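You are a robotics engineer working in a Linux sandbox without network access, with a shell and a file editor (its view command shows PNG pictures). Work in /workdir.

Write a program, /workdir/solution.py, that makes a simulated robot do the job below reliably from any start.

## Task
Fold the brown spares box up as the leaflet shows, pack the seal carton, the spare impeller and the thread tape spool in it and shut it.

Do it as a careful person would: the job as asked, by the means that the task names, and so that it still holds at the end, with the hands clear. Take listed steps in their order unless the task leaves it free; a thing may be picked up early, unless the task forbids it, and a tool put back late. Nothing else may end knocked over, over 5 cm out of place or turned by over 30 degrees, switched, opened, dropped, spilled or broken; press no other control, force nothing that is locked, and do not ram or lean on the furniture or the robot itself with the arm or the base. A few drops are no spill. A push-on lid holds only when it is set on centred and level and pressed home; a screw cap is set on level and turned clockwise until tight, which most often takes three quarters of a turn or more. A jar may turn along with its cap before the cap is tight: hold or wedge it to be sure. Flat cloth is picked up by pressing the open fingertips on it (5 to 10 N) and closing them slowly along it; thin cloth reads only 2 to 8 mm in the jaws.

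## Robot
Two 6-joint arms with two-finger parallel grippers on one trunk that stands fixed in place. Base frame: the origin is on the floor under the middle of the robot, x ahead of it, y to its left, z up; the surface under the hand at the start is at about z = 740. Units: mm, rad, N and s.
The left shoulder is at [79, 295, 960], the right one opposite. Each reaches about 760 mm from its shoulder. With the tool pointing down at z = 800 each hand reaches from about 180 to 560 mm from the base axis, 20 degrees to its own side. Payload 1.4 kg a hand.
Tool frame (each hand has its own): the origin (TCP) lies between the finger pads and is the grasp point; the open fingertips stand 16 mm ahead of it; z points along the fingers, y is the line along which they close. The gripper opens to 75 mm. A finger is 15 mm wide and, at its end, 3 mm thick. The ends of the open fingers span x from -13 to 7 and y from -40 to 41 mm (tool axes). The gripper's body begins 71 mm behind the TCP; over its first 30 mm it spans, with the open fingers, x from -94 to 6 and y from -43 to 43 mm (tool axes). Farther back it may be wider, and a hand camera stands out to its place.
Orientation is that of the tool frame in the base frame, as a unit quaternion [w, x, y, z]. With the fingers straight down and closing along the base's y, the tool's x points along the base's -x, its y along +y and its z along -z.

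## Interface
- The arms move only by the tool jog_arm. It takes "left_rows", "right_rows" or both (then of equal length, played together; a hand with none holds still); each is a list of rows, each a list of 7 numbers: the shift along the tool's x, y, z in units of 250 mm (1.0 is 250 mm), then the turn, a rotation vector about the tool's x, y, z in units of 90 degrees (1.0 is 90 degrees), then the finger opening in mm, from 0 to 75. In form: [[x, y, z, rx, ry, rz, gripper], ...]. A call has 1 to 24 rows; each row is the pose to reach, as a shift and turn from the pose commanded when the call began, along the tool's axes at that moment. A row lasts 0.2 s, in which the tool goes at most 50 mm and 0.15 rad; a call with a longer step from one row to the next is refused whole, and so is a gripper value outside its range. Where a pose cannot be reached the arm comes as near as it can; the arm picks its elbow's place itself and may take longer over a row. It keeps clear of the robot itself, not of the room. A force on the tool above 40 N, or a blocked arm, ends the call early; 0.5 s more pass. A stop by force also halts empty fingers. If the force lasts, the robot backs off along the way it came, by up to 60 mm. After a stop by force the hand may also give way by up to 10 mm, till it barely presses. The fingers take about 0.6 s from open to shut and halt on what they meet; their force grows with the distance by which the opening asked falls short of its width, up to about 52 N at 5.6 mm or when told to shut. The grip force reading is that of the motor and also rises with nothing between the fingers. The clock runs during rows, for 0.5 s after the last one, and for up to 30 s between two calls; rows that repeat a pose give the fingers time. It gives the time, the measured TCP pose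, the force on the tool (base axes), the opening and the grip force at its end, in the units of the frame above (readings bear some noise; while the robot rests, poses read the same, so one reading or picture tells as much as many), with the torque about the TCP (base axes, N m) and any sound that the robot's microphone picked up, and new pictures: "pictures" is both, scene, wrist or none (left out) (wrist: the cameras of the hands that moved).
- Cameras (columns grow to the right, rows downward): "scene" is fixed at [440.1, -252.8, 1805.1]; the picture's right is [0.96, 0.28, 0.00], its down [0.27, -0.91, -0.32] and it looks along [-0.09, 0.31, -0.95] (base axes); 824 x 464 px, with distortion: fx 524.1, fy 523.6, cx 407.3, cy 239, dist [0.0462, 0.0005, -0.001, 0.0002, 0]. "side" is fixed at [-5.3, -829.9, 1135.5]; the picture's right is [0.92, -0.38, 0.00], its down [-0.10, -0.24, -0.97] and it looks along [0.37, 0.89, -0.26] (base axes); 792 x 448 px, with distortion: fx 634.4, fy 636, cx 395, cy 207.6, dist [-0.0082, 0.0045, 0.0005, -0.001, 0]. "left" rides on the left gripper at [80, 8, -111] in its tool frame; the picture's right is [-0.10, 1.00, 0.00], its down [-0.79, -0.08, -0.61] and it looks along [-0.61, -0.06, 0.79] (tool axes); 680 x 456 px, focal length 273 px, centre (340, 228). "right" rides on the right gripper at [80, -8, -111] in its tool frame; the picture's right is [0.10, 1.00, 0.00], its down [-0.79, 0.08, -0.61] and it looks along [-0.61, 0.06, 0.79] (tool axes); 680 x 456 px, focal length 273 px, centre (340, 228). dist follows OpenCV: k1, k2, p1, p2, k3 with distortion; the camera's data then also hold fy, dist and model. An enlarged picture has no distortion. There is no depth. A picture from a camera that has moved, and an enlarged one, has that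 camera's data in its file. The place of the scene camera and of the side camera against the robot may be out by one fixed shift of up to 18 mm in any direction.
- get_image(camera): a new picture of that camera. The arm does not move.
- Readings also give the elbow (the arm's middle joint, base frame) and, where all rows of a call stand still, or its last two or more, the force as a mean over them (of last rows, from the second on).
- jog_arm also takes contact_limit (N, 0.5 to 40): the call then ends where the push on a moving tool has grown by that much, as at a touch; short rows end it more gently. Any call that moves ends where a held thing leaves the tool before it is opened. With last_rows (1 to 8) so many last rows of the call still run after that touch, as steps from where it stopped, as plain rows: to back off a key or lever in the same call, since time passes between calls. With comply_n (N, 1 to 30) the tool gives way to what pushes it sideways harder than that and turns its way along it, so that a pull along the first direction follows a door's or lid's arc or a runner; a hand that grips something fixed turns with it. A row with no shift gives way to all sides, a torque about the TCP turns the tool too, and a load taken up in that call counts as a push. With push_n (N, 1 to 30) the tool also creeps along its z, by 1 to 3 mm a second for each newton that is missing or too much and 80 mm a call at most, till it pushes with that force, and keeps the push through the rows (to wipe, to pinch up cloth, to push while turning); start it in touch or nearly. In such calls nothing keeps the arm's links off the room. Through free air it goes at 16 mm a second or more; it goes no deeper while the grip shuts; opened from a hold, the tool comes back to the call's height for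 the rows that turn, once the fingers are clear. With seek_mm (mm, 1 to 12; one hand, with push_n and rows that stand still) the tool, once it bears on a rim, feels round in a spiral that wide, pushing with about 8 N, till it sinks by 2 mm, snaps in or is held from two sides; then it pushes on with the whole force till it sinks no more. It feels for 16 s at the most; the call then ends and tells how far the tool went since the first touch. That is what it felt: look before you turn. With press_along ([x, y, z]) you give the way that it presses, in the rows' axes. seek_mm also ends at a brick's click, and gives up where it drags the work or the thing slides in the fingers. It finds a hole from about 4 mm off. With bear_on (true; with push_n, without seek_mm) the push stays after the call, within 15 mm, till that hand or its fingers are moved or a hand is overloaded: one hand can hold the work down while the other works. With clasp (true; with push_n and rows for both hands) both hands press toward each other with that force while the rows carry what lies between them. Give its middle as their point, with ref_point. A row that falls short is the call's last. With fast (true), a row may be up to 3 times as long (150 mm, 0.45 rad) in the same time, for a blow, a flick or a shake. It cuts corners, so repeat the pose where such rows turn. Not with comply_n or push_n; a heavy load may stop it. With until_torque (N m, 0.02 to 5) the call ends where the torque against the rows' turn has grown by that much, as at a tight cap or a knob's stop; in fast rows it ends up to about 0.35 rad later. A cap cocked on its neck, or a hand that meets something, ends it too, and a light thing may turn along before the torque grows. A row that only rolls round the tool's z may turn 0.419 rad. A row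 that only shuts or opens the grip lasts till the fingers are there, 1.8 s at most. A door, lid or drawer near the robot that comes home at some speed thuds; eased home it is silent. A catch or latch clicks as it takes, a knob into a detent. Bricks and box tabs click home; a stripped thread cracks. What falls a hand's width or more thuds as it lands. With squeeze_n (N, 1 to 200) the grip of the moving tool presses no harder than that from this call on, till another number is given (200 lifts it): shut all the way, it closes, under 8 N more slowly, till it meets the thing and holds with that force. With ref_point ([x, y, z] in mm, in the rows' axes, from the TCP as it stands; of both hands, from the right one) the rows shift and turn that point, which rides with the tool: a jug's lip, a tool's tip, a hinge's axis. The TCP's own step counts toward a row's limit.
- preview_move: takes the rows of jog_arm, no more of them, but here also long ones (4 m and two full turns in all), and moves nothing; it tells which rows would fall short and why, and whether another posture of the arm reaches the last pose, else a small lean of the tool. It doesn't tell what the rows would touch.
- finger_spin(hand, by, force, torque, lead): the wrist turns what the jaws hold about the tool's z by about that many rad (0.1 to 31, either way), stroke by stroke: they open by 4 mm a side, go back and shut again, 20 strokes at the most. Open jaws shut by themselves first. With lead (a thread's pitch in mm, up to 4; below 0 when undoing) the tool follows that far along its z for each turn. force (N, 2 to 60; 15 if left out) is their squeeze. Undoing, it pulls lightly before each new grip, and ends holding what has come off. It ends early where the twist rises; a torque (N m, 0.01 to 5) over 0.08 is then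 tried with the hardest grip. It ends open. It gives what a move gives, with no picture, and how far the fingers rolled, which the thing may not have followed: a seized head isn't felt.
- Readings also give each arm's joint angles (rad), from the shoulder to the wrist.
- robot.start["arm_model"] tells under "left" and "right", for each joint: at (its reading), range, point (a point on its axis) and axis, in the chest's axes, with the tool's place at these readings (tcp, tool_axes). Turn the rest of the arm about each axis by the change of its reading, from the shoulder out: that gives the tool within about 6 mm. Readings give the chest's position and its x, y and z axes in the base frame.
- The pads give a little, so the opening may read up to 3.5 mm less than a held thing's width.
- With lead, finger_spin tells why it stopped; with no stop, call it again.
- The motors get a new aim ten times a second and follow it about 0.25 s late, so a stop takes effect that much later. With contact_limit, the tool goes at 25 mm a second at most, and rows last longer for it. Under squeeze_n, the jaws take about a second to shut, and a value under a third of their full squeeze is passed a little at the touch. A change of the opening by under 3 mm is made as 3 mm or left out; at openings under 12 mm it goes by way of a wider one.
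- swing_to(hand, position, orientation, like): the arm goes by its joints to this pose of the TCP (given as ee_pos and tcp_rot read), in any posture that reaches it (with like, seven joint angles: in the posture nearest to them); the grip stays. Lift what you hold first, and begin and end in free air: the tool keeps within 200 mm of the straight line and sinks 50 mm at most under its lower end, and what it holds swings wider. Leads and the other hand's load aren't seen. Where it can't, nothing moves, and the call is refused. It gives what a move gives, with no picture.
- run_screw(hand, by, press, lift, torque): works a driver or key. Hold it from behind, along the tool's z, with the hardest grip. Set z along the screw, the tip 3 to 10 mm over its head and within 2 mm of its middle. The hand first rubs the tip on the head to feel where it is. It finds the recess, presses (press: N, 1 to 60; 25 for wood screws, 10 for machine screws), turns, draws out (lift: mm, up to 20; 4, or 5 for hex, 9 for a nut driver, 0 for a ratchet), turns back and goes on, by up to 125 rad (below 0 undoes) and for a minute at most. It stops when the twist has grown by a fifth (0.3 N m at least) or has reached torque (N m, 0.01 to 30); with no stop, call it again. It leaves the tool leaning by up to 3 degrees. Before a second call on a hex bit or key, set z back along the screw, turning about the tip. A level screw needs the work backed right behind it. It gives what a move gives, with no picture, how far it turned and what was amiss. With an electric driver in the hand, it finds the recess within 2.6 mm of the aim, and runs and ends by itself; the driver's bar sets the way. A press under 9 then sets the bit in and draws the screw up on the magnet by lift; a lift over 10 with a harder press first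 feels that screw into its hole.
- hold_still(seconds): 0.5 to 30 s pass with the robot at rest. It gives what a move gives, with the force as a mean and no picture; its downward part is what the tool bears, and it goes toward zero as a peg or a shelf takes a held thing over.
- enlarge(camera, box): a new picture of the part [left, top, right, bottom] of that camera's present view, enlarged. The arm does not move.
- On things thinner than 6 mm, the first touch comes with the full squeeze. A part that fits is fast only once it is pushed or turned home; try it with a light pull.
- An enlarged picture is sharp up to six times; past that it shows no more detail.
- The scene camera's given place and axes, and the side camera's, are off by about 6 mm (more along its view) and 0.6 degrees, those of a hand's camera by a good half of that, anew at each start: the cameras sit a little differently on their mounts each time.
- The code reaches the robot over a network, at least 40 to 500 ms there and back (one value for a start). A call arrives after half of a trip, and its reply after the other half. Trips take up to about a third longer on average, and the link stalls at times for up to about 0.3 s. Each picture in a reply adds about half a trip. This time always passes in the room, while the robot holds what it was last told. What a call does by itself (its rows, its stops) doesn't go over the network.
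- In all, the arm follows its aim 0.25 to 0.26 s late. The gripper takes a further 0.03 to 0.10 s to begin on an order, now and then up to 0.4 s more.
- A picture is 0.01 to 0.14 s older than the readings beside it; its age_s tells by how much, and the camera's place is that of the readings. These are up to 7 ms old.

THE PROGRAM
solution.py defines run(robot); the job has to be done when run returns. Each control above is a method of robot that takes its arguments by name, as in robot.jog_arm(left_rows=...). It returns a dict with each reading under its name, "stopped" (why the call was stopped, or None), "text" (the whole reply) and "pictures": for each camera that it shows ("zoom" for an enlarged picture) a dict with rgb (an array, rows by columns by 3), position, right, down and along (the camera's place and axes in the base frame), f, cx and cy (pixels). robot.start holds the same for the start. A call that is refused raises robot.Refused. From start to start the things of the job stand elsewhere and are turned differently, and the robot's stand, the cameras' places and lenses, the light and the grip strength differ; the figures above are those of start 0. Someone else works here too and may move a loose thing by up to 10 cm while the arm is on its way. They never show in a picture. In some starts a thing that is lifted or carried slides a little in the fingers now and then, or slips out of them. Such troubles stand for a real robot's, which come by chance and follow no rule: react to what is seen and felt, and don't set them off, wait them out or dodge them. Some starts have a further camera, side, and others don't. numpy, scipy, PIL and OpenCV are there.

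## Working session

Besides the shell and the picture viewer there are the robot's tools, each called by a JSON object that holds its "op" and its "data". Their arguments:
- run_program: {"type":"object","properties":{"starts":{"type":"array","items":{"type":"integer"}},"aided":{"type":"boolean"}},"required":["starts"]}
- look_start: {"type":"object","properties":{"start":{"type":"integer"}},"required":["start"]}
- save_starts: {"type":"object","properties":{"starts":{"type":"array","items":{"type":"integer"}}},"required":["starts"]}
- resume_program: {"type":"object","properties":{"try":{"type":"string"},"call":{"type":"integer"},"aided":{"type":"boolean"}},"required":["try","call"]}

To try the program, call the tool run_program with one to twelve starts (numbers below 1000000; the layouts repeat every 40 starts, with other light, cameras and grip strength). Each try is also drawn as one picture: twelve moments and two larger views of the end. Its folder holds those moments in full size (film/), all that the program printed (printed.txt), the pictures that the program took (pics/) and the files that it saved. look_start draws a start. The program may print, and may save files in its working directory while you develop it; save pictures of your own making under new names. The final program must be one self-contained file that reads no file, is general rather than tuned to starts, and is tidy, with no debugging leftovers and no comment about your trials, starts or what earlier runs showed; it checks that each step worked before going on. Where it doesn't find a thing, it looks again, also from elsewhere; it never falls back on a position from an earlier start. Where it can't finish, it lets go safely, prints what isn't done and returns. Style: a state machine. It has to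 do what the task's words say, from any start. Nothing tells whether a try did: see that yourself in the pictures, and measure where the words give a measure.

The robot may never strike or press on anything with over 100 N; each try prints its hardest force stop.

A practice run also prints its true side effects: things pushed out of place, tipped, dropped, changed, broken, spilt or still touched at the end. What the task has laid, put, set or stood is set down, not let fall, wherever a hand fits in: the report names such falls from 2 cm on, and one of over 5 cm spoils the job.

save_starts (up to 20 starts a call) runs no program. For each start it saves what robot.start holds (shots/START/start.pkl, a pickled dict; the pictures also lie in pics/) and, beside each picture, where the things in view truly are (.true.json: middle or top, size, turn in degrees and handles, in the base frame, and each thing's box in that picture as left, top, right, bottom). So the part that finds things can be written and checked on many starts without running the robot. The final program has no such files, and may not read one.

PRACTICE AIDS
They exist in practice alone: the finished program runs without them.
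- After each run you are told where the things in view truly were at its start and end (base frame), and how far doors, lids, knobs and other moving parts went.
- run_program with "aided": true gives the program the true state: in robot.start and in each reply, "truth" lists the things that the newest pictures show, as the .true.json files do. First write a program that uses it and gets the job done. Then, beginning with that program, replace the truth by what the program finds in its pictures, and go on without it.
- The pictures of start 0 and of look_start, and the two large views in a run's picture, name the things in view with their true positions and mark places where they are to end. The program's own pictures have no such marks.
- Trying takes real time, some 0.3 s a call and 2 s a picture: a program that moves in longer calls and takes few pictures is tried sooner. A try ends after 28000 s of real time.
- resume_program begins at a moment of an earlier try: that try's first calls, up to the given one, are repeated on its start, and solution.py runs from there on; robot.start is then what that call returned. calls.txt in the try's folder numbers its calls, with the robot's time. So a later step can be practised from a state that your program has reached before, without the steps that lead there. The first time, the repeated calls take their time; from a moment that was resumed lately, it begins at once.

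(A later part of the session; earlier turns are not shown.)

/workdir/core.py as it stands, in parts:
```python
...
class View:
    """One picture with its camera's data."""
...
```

```bash
cd /workdir && sed -n 560,901p core.py
```

```text
        across *= (np.sign((across * (out + face * up)).sum(1)) * np.maximum(depth / view.focal[0], .6)
                   / (np.linalg.norm(across, axis=1) + 1e-9))[:, None]
        pixels, beside = (view.pixels((eye + r) @ Rb.T + tb, place, axes) for r in (rays, rays + across))
        along = view.pixels((eye + rays + np.cross(out, up)) @ Rb.T + tb, place, axes) - pixels
        normals = along[:, ::-1] * [1, -1] / (np.linalg.norm(along, axis=1, keepdims=True) + 1e-9)
        normals *= np.sign((normals * (beside - pixels)).sum(1))[:, None]
        keep = (depth > 30) & (np.linalg.norm(along, axis=1) * depth > .3 * view.focal[0])
        keep &= (pixels > 6).all(1) & (pixels < np.array(view.hidden.shape[::-1]) - 7).all(1)
        keep[keep] = view.hidden[tuple(pixels[keep].astype(int).T[::-1])] == 0
        for k, wanted in ((-2, panel), (2.5, -1), (5, -1)):
            keep[keep] = first_hit(poses, eye, (rays + k * across)[keep]) == np.broadcast_to(wanted, keep.shape)[keep]
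        return panel[keep], points[keep], pixels[keep], normals[keep], view.focal[0] / depth[keep]

    def see_box(self, view, start=None):
        """Fits the card's outline to a picture, from another place if one is given; gives the share that was found."""
        parts = [self.MOUNT[view.camera], self.BOX]
        if view.camera in HANDS:
            parts += [self.OFFSET[view.camera], self.PLAY[view.camera]]
        entries = [i for s in parts for i in range(s.start, s.stop)] + list(self.CREASE.values())
        x, widest, loose = self.x.copy(), None, self.P + np.diag(self.SLACK ** 2)
        x[self.BOX] = x[self.BOX] if start is None else start
        for reach in (40, 25, 14, 8, 5, 3, 3):
            panel, points, pixels, normals, scale = self.silhouette(view, x)
            if len(panel) < 15:
                return 0
            J = self.jacobian(lambda y: (self.rim_pixels(view, y, panel, points) * normals).sum(1), x, entries)[1]
            widest = widest or max(8, 3 * np.sqrt(np.percentile((J @ loose * J).sum(1), 90)))
            reach = int(min(reach, widest))
            shift, sharp = view.seek(pixels, normals, reach)
            found = sharp > max(5, .3 * np.percentile(sharp, 70))
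            noise, seen, guess = np.maximum(max(reach / 5, .6), .4 * scale), shift + J @ (x - self.x), x - self.x
            for width in (4, 2, 1, 1, 1):
                weights = found / (1 + ((seen - J @ guess) / (noise * width)) ** 2) ** 2 / (6 * noise ** 2)
                guess = self.posterior(J, weights, loose) @ J.T @ (weights * seen)
            x = self.x + guess
        left, leeway = seen - J @ guess, np.maximum(2, 1.3 * scale)
        good = found & (np.abs(left) < leeway) | view.card_ends(pixels, normals * (leeway[:, None] + .5))
        view.fit = panel, pixels, good
        P = self.posterior(J, weights, self.P + np.diag((self.SLACK / 12) ** 2))
        change = P @ J.T @ (weights * seen)
        surprise = weights @ (seen * (seen - J @ change) - left ** 2)
        view.far = surprise  # dev
        if good.sum() < 25 or good.mean() < .7 or start is not None and surprise > 30:
            return 0
        self.x, self.P = self.x + change, (P + P.T) / 2
        return good.mean()

    def find_box(self, view, reach=(112, 112, rad(38)), steps=(14, 3)):
        """Searches a picture for the box within reach of where it was, then fits its outline."""
        (Rb, tb), (place, axes), poses = self.box(), self.camera(view), panel_poses(self.angles())
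        eye, ground = Rb.T @ (place - tb), np.insert(np.moveaxis(np.mgrid[-220:221:11., -260:361:11.], 0, -1), 2, 0, -1)
        covered = (first_hit(poses, eye, ground.reshape(-1, 3) - eye) >= 0).reshape(ground.shape[:2])
        outside = ground[(cv2.dilate(covered.astype('u1'), np.ones((3, 3))) > 0) & ~covered]
        inside = panel_points(self.angles())
        best = view.match(view.card, inside[::len(inside) // 170], outside, self.x[self.BOX], reach, steps, place, axes)
        before, found = (self.x.copy(), self.P.copy()), self.see_box(view, best)
        if not found:       # it is not the camera that is off: the box has been moved
            self.renew(self.BOX, best, [8, 8, rad(2.5)])
            found = self.see_box(view)
        if not found:
            self.x, self.P = before
        return found

    def explain(self, views, guesses=({},), enough=.94):
        """Takes the guess of crease angles that best suits some pictures; searches for the box if need be."""
        before, best = (self.x, self.P + np.diag(self.CREEP ** 2)), (0, self.x, self.P)
        for search, guess in product((False, True), guesses):
            if best[0] > (.86 if search else enough):
                break
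            self.x, self.P = before[0].copy(), before[1].copy()
            self.expect(**guess)
            found = np.mean([self.find_box(view) if search and view is views[0] else self.see_box(view) for view in views])
            if found > best[0] + .02:
                best = found, self.x, self.P
        _, self.x, self.P = best
        return best[0]


# ---------------------------------------------------------------- moving and looking

class Rig:
    """Both arms, moved in true coordinates, and the cameras."""

    REST = {'left': (np.array([250, 450, 960.]), upright(-X)), 'right': (np.array([250, -480, 960.]), upright(-X))}
    PART_SQUEEZE = 20
    MOST_GIVE, MOST_LAG = .13, 84       # how far a joint and the tool may be held back before the arm counts as blocked

    def __init__(self, robot):
        self.robot, self.belief = robot, Belief()
        self.arms = {hand: Arm(robot.start, hand) for hand in HANDS}
        self.reply = robot.start
        self.obstacles, self.clicks, self.last_moved = {}, 0, HANDS[0]

    def take(self, reply):
        self.reply = reply
        self.clicks += reply['text'].partition('heard:')[2].count('click')
        for arm in self.arms.values():
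            arm.read(reply)

    def joints(self, hand):
        """The true joint angles."""
        arm = self.arms[hand]
        return arm.q + self.belief.offsets(hand) + arm.bend(arm.q, arm.force, arm.pose[0])[0]

    def tip(self, hand):
        return self.arms[hand].chain.tip(self.joints(hand))

    def solve(self, hand, tip, R, margin=.03):
        return self.arms[hand].chain.solve(tip, R, margin, self.belief.offsets(hand))

    def aim(self, hand):
        """The true joint angles that the arm was last sent to."""
        arm = self.arms[hand]
        return self.joints(hand) if arm.aim is None else arm.aim + self.belief.offsets(hand)

    def view(self, picture, camera):
        view = View(picture, camera)
        if camera in HANDS:
            arm = self.arms[camera]
            view.chain, view.q = arm.chain, self.joints(camera) - self.belief.offsets(camera)
            view.mount, view.mount_axes = arm.pose[1].T @ (view.place - arm.pose[0]), view.axes @ arm.pose[1]
            eye = view.mount + self.belief.x[Belief.MOUNT[camera]][:3], view.mount_axes
            finger = np.array([(6, 0, 16), (6, 3, 16), (-5, 0, 16), (-47, 0, -27), (-95, 0, -47), (8, 11, -15),
                               (9, 26, -53), (9, 0, -58), (-95, 26, -54), (9, 24, -66)]) + arm.gap / 2 * Y
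            for points in (finger, finger * [1, -1, 1], shell([-95, -45, -100], [10, 45, -54], 200)):
                view.hide_hull(points, *eye)
            if arm.load is not None:
                view.hide_hull(arm.load, *eye)
        for hand, arm in self.arms.items():
            if hand != camera:
                view.hide(arm.chain.surface(self.joints(hand), arm.gap, LINKS), *self.belief.camera(view), 14)
        view.hide_shelf(*self.belief.camera(view))
        return view

    def glance(self, hand):
        """A picture from a hand's camera."""
        view = self.view(self.robot.get_image(camera=hand)['pictures'][hand], hand)
        if self.arms[hand].gap > 74:
            self.belief.see_fingers(view)
        self.belief.renew(Belief.PLAY[hand], 0, [.002, .003, .003, .004, .004, .004])
        return view

    def overview(self):
        return self.view(self.robot.get_image(camera='scene')['pictures']['scene'], 'scene')

    def row(self, hand, q, grip, force, at):
        """The command that brings the links to q while the point `at` pushes with `force`."""
        arm = self.arms[hand]
        aim = q - self.belief.offsets(hand)
        if arm.aim is not None:
            arm.sense = np.clip(arm.sense + (aim - arm.aim) / .003, -1, 1)
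        arm.aim, arm.force, arm.grip = aim, force, grip
        give, (p, _, points, axes) = arm.bend(q, force, at)[1], arm.chain.links(q)
        arm.eased = 1 / max(1, np.abs(give).max() / self.MOST_GIVE, np.linalg.norm(give @ np.cross(axes, p - points)) / self.MOST_LAG)
        beyond, give = arm.bend(q, force * arm.eased, at)
        return (*arm.chain.links(aim - beyond + give + FRICTION * arm.sense + arm.trim)[:2], grip)

    def line(self, hand, tip=None, R=None, grip=None, force=None, step=20, rows=1, point=(0, 0, 0)):
        """Rows along a straight line; what is left out stays. `point`, from the tips in the tool's axes, pushes."""
        arm, q = self.arms[hand], self.aim(hand)
        (tip0, R0), grip0, force0 = arm.chain.tip(q), arm.grip, arm.force
        shift = np.zeros(3) if tip is None else tip - tip0
        spin = np.zeros(3) if R is None else log_rot(R @ R0.T)
        more = np.zeros(3) if force is None else force - force0
        wider = 0 if grip is None else grip - grip0
        count = int(np.ceil(max(rows, np.linalg.norm(shift) / step, np.linalg.norm(spin) / .09, np.linalg.norm(more) / 4)))
        out = []
        for s in np.arange(1, count + 1) / count:
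            t, Rs = tip0 + s * shift, exp_rot(s * spin) @ R0
            q = self.solve(hand, t, Rs, -.02)
            if q is None:
                raise Trouble(f'the {hand} hand cannot reach {t.round()}')
            out.append(self.row(hand, q, grip0 + s * wider, force0 + s * more, t + Rs @ point))
        return out

    def play(self, hand, rows, **options):
        """Sends rows to an arm, in steps and calls that are not too long."""
        arm, self.last_moved = self.arms[hand], hand
        while rows:
            steps = []
            for (p0, R0, *_), (p, R, grip) in zip([arm.command] + rows, rows):
                spin = log_rot(R @ R0.T)
                count = int(max(np.linalg.norm(p - p0) / 45, np.linalg.norm(spin) / .135)) + 1
                steps += [(p0 + s * (p - p0), exp_rot(s * spin) @ R0, grip) for s in np.arange(1, count + 1) / count]
            (p0, R0), part, rows = arm.command, steps[:24], steps[24:]
            self.take(self.robot.jog_arm(**options, **{hand + '_rows': [
                [*map(float, R0.T @ (p - p0) / 250), *map(float, log_rot(R0.T @ R) / rad(90)), float(np.clip(grip, 0, 75))]
                for p, R, grip in part]}))
            arm.command = part[-1][:2]
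            stop = self.reply['stopped'] or ('out of reach' if 'out of reach' in self.reply['text'] else '')
            if not stop:
                continue
            second = self.arms[other(hand)]     # a stop sets the commands of both arms to their poses
            wanted, arm.command, second.command = second.command, arm.pose, second.pose
            arm.exact = second.exact = False
            if 'left the tool' not in stop:     # which is also said of card that shifts between the fingers
                arm.rest()
                second.rest()
                raise Trouble(f'a move was stopped: {stop}')
            if second.force.any():
                self.play(second.hand, [(*wanted, second.grip)] * 2)
                self.last_moved = hand
            row = re.search(r'row (\d+)', stop)
            rows = part[min(int(row.group(1)) if row else 24, len(part) - 1):] + rows

    def move(self, hand, *legs, **options):
        """Plays straight legs, each a dict of line()'s arguments."""
        self.play(hand, [row for leg in legs for row in self.line(hand, **leg)], **options)

    def make_exact(self, hand):
        """Rows count from the last command, which a stop leaves in doubt; a swing on the spot sets it anew."""
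        arm = self.arms[hand]
        place, R = arm.command
        with suppress(self.robot.Refused):
            self.take(self.robot.swing_to(hand=hand, position=place.tolist(), like=self.reply[hand + '_joint angles'],
                                          orientation=np.roll(Rotation.from_matrix(R).as_quat(), 1).tolist()))
            arm.exact = not self.reply['stopped']

    def settle(self, hand, tolerance=1.0):
        """Makes up for the joints' friction until a hand in free air is where it was sent."""
        arm, q = self.arms[hand], self.aim(hand)
        tip, _ = arm.chain.tip(q)
        _, _, points, axes = arm.chain.links(q)
        levers = np.linalg.norm(np.cross(axes, tip - points), axis=1)
        for _ in range(6):
            if np.linalg.norm(self.tip(hand)[0] - tip) < tolerance:
                break
            error = q - self.joints(hand)
            error[np.abs(error) * levers < .35 * tolerance] = 0
            sense = np.where(error, np.sign(error), arm.sense)
            arm.trim = np.clip(arm.trim + error - .15 * FRICTION * (sense - arm.sense), -.025, .025)
            arm.sense = sense
            self.play(hand, [self.row(hand, q, arm.grip, arm.force, tip)] * 2)

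    def touch_down(self, hand):
        """Lowers a hand in steps until the bench bears it; False if there is nothing to bear it."""
        arm, heights = self.arms[hand], [np.inf, self.tip(hand)[0][2]]
        for _ in range(9):
            self.shift(hand, -4 * Z)
            heights.append(self.tip(hand)[0][2])
            if heights[-3] - heights[-1] < 2.5 or heights[-2] - heights[-1] < 1.5 and arm.felt[2] > 3:
                return True
        return heights[-1] > BENCH - 20

    def shift(self, hand, *moves):
        """Moves a hand slowly on from where it was last sent."""
        tips = self.arms[hand].chain.tip(self.aim(hand))[0] + np.cumsum(moves, 0)
        self.move(hand, *(dict(tip=tip, step=3) for tip in tips), dict())

    def arm_trees(self, hand, joints, gaps):
        """Trees of an arm in some postures: as it truly stands, and as the robot takes it to stand when it keeps clear of itself."""
        chain, offsets = self.arms[hand].chain, self.belief.offsets(hand)
        return tuple(cKDTree(np.vstack([chain.surface(q - off, gap, radii) for q, gap in zip(joints, gaps)]))
                     for off, radii in ((0, LINKS), (offsets, KEPT_CLEAR)))

    def parked_trees(self, hand):
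        return self.arm_trees(hand, [self.arms[hand].chain.solve(*self.REST[hand])], [75])

    def surroundings(self, hand):
        """Trees of all that a hand has to keep clear of: the things, and the other arm."""
        (R, t), second = self.belief.box(), other(hand)
        return (cKDTree(np.vstack([panel_points(self.belief.angles()) @ R.T + t, *self.obstacles.values()])),
                *self.arm_trees(second, [self.aim(second)], [self.arms[second].gap]))

    def clearance(self, hand, q, gap, trees, bench=True):
        arm, read = self.arms[hand], q - self.belief.offsets(hand)
        points, wider = arm.chain.surface(q, gap), arm.chain.surface(read, gap, KEPT_CLEAR)
        if arm.load is not None:
            p, R = arm.chain.links(q)[:2]
            points = np.vstack([points, arm.load @ R.T + p])
        room = [tree.query(p, distance_upper_bound=40)[0].min() for tree, p in zip(trees, (points, points, wider))]
        room += [arm.chain.room_to_upper_arm(read), trunk_distance(points).min()]
        if room[-1] < 50:
            room.append(trunk_distance(arm.chain.surface(read, gap)).min() - 3)
        return min(*room, points[:, 2].min() - BENCH if bench else 40, 40)

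    def travel(self, hand, tip, R, grip):
        """Takes a hand through free air to a pose."""
        arm = self.arms[hand]
        if not arm.exact:
            self.make_exact(hand)
        start, goal = self.aim(hand), arm.chain.solve(tip, R)
        if goal is None:
            raise Trouble(f'the {hand} hand cannot reach {tip.round()}')
        trees, gap, arm.trim = self.surroundings(hand), max(grip, arm.gap), np.zeros(6)
        ends = [(arm.chain.tip(q)[0], self.clearance(hand, q, gap, trees)) for q in (start, goal)]

        def steps(a, b, size):
            return np.linspace(a, b, int(np.abs(b - a).max() / size) + 2)[1:]

        def free(a, b, margin):
            for q in steps(a, b, .05):
                here = arm.chain.tip(q)[0]
                wanted = min([margin] + [room - 2 + margin / 150 * np.linalg.norm(here - end) for end, room in ends])
                if self.clearance(hand, q, gap, trees) < wanted:
                    return False
            return True

        def raised(q, by):
            t, Rq = arm.chain.tip(q)
            for way in (Z, unit(Z - Rq[:, 2]), -Rq[:, 2]):
                up = self.solve(hand, t + by * way, Rq)
                if up is not None:
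                    return up
            return q - by / 400 * np.array([0, 1, 0, 0, 0, 0])

        routes = [[]] + [[raised(start, a), raised(goal, b)] for a, b in ((40, 40), (90, 40), (40, 90), (100, 100), (170, 170))]
        random, offsets = np.random.default_rng(0), self.belief.offsets(hand)
        routes += [[r[0], raised((r[0] + r[1]) / 2, 60) + random.normal(0, .25, 6), r[1]] for r in routes[1:] * 8]
        for margin, via in [(25, via) for via in routes[:14]] + [(margin, via) for margin in (16, 9) for via in routes]:
            route = [start] + [np.clip(q - offsets, arm.chain.low + .04, arm.chain.high - .04) + offsets for q in via] + [goal]
            if all(free(a, b, margin) for a, b in zip(route, route[1:])):
                path = [q for a, b in zip(route, route[1:]) for q in steps(a, b, .055)]
                return self.play(hand, [self.row(hand, q, grip, np.zeros(3), tip) for q in path + [goal]],
                                 squeeze_n=200 if arm.load is None else self.PART_SQUEEZE)
        raise Trouble(f'the {hand} hand finds no free way to {tip.round()}')

    def park(self, hand):
        tip, R = self.REST[hand]
        if np.linalg.norm(self.tip(hand)[0] - tip) > 40:
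            self.travel(hand, tip, R, 75)

    def dwell(self, seconds):
        self.take(self.robot.hold_still(seconds=seconds))

    def back_off(self, hand):
        """Sets down what a hand carries, lets go and draws the fingers out."""
        arm = self.arms[hand]
        if arm.load is not None and arm.gap > 15:
            with suppress(Trouble):
                self.move(hand, dict(tip=self.tip(hand)[0] * [1, 1, 0] + (BENCH + 5) * Z, step=5), contact_limit=8)
        arm.load, arm.aim = None, None
        tip, R = self.tip(hand)
        if tip[2] > BENCH + 200:
            return
        with suppress(Trouble):
            self.move(hand, dict(force=0 * Z, rows=2), dict(grip=min(arm.gap + (26 if arm.gap < 36 else 10), 75), rows=4), squeeze_n=200)
        away = unit((tip - self.tip(other(hand))[0]) * [1, 1, 0])
        for aside, way in product((0, .4, 1), (-R[:, 2], unit(Z - R[:, 2]), Z)):
            if self.solve(hand, tip + 60 * (way + aside * away), R) is not None:
                with suppress(Trouble):
                    return self.move(hand, dict(tip=tip + 60 * (way + aside * away), step=8))
```

```bash
cd /workdir && cat > mm.py <<'E'
import sys,glob,cv2,numpy as np
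d=glob.glob('runs/'+sys.argv[1])[0]; ims=[]
for n in sys.argv[2:]:
    f=glob.glob(f'{d}/pics/{n}_*.png')[0]; i=cv2.resize(cv2.imread(f),(510,342),interpolation=cv2.INTER_AREA); cv2.putText(i,f.split('/')[-1][:-4],(3,14),0,.5,(0,255,255)); ims.append(i)
while len(ims)%3: ims.append(0*ims[0])
cv2.imwrite('m.png',np.vstack([np.hstack(ims[i:i+3]) for i in range(0,len(ims),3)]))
E
python mm.py 111_start247 813 817 821 828 837 841
```

```text
(no output)
```

View /workdir/m.png

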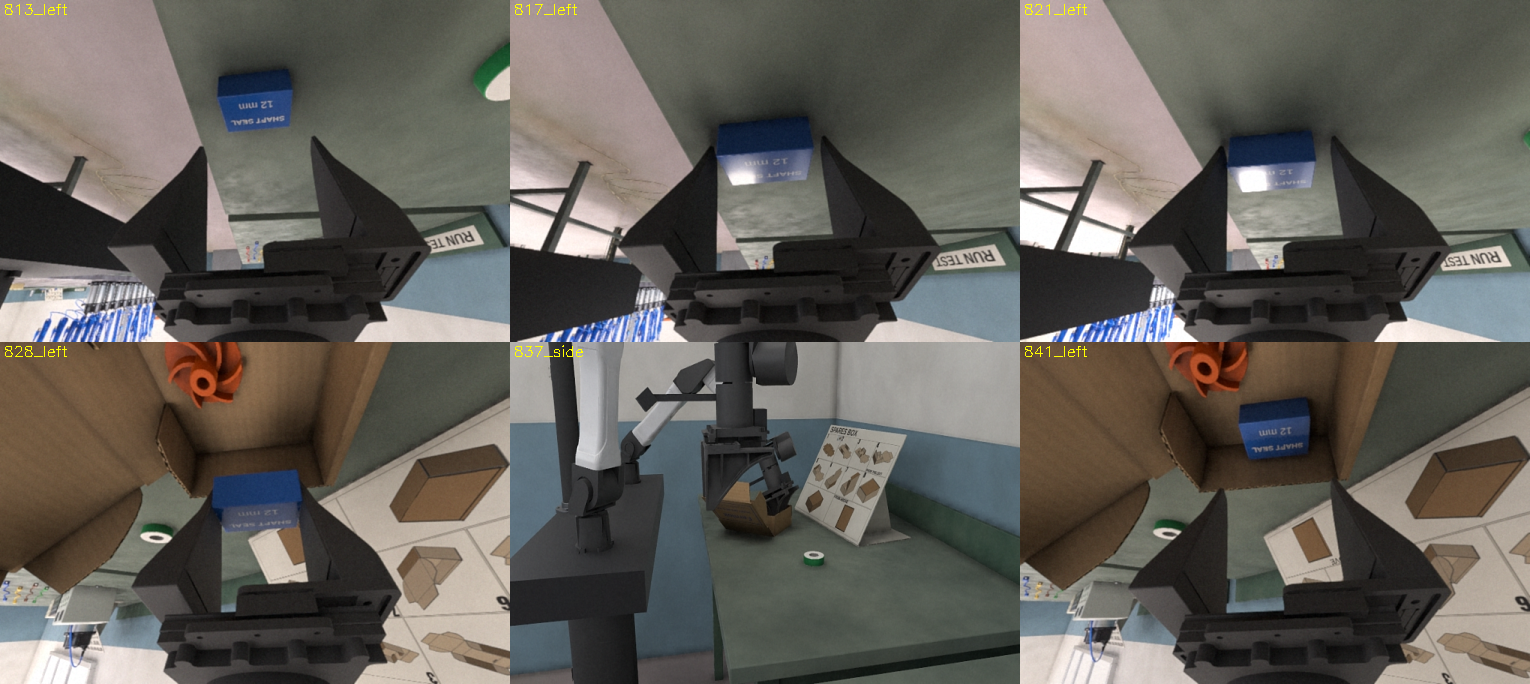

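```bash
cd /workdir && cat t_s.py | head -50; cat jd.py | head -120; cat stub.py
```

```text
from dry import *
from pc import pic
def load_view(J,run,call):
    f=pic(run,call)[0]; P=json.load(open(f[:-4]+'.json')); P['rgb']=cv2.imread(f)[...,::-1].copy(); return J.rig.view(P,f.split('_')[-1][:-4])
if __name__=='__main__':
    J,n,_=pickle.load(open('/workdir/runs/110_start223/s750.pkl','rb')); s=J.scout
    print([(p.name,p.place,p.spot) for p in s.parts],s.bench)
    v=load_view(J,'110_223',751); cam=J.belief.camera(v); masks,scr=s.masks(v,cam)
    im=draw(v); im[masks[2]]=(0,0,255)
    pl=s.parts[2].find(v,cam,s.bench,masks[2],scr); print(pl)
    pl=s.parts[2].place; cv2.polylines(im,[s.parts[2].outline(v,cam,pl).astype('i4')],True,(0,255,255))
    cv2.imwrite('m.png',cv2.resize(np.vstack([v.rgb[...,::-1],im]),None,fx=1.3,fy=1.3))
import sys; sys.path.insert(0,'/workdir')
from dev import *
import job,time
from job import *
def hook(J,d):
    def note(*a,hand=None,truth=False):
        if a==('SAVE',):
            if DUMP[0]: d.save(); print('SAVE',J.rig.robot.n)
            return
        t=' '.join(str(round(x,2) if isinstance(x,float) else x) for x in a)
        d.say(t,hand) if truth and d.aided else print(t)
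    Folder.note=Carrier.note=staticmethod(note)
def start(robot,name=None,aided=True,dump=True):
    """name: pickle file of a saved Job"""
    DUMP[0]=dump and type(robot).__name__!='Fake'
    if name is None: J=Job(Count(robot)); extra=None
    else:
        J,n,extra=pickle.load(open(name if '/' in name else glob.glob(f'/workdir/runs/{name[:3]}_start{name.split("_")[1]}/s{name.split("_")[2]}.pkl')[0],'rb')); J.rig.robot=Count(robot,n)
        B=J.belief
        if len(B.x)==59: B.x=np.insert(B.x,45,0); B.P=np.insert(np.insert(B.P,45,0,0),45,0,1); B.P[45,45]=.01
        if type(robot).__name__=='Fake':
            for h,a in J.rig.arms.items(): robot.cmd[h]=a.command; robot.q[h]=a.q; robot.g[h]=a.gap
    for k in('chosen','failed','barred'): J.folder.planner.__dict__.setdefault(k,[])
    d=Dev(J.rig,aided and 'truth' in robot.start); hook(J,d)
    if extra: d.ang={**extra[0],**d.ang}; d.th={**extra[1],**d.th}; d.said=extra[2]
    def save():
        r=J.rig; rob=r.robot; r.robot=None; r.reply={k:v for k,v in r.reply.items() if k!='pictures'}; p=J.folder.planner; keep=p.field,p.things; p.field=p.things=p.grid=None
        pickle.dump((J,rob.n,(d.ang,d.th,d.said)),open(f's{rob.n}.pkl','wb')); r.robot=rob; p.field,p.things=keep
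    for st in State:
        def wrap(fn,st=st):
            def g(self):
                b=self.belief.x[Belief.BOX]; print(f'== {st.name} call {self.rig.robot.n} t={self.rig.reply["time"]:.0f} box ({b[0]:.0f},{b[1]:.0f},{deg(b[2]):.0f})')
                if DUMP[0]: self.goes[st]-=1; save(); self.goes[st]+=1
                if STOP[0] and STOP[0](self): raise Halt
                try: return fn(self)
                except (ArithmeticError,LookupError,ValueError,cv2.error):
                    import traceback; print('CRASH',traceback.format_exc()); raise
            g.orig=fn; return g
        k=st.name.lower()
        if hasattr(Job,k): fn=getattr(Job,k); setattr(Job,k,wrap(getattr(fn,'orig',fn)))
    d.save=save
    return J,d
STOP=[None]
class Halt(Exception): pass
def go(J):
    if type(J.rig.robot.robot).__name__=='Fake':
        try: J.run()
        except Halt: print('halted')
        return
    import contextlib,traceback
    with open('log.txt','w',buffering=1) as f,contextlib.redirect_stdout(f):
        try: J.run()
        except Halt: print('halted')
        except Exception: print('CRASH',traceback.format_exc())
    L=open('log.txt').read().split('\n')
    print('\n'.join(l[:110] for l in L if l.startswith(('While','Not done','The box is','CRASH')))[-700:])
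import sys; sys.path.insert(0,'/workdir')
from jd import *
def run(robot):
    J,d=start(robot); J.GOES=10
    go(J)
```

```bash
cd /workdir && cat > t_g.py <<'E'
from dev import *
import json,sv,core
f='runs/111_start247/pics/817_left.png'; P=json.load(open(f[:-4]+'.json')); P['rgb']=cv2.imread(f)[...,::-1].copy(); v=core.View(P,'left')
np.set_printoptions(linewidth=200,precision=2,suppress=True)
for r in (170,190,200,210,220,230,240,255):
    print(r,'rgb',[tuple(int(c) for c in v.rgb[r,c]) for c in (305,330,360,380)],'blue',v.blue[r,[305,330,360,380]],'red',v.red[r,[305,330,360,380]],'light',v.light[r,[305,330,360,380]])
print(np.median(v.light), v.light[100,340], v.red[100,340], v.blue[100,340])
E
python t_g.py
```

```text
170 rgb [(13, 25, 47), (14, 25, 48), (18, 32, 56), (17, 31, 56)] blue [0.57 0.56 0.54 0.58] red [-0.53 -0.48 -0.55 -0.53] light [3.45 3.49 3.57 3.57]
190 rgb [(14, 30, 55), (19, 33, 59), (15, 29, 55), (11, 28, 53)] blue [0.58 0.56 0.59 0.6 ] red [-0.54 -0.53 -0.59 -0.69] light [3.6  3.64 3.58 3.56]
200 rgb [(17, 31, 57), (15, 33, 59), (27, 43, 78), (54, 69, 103)] blue [0.57 0.58 0.56 0.42] red [-0.52 -0.61 -0.39 -0.25] light [3.66 3.69 3.95 4.31]
210 rgb [(127, 134, 158), (100, 107, 131), (67, 76, 104), (85, 94, 122)] blue [0.21 0.25 0.34 0.3 ] red [-0.09 -0.1  -0.15 -0.13] light [4.95 4.71 4.43 4.61]
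220 rgb [(172, 171, 188), (122, 124, 140), (73, 82, 113), (103, 109, 134)] blue [0.14 0.16 0.35 0.25] red [-0.03 -0.05 -0.15 -0.09] light [5.17 4.9  4.47 4.74]
230 rgb [(238, 230, 233), (146, 147, 161), (121, 123, 139), (137, 140, 152)] blue [0.06 0.14 0.19 0.14] red [-0.01 -0.05 -0.06 -0.06] light [5.46 5.02 4.77 4.97]
240 rgb [(255, 254, 250), (165, 161, 174), (84, 90, 114), (119, 123, 132)] blue [0.04 0.12 0.25 0.12] red [-0.04 -0.03 -0.11 -0.07] light [5.55 5.12 4.61 4.85]
255 rgb [(123, 122, 112), (118, 119, 109), (122, 125, 115), (125, 128, 117)] blue [-0.03 -0.03 -0.03 -0.04] red [-0.04 -0.05 -0.06 -0.07] light [4.86 4.82 4.87 4.88]
4.5530043 4.3460712 -0.06703663 -0.05961466
```

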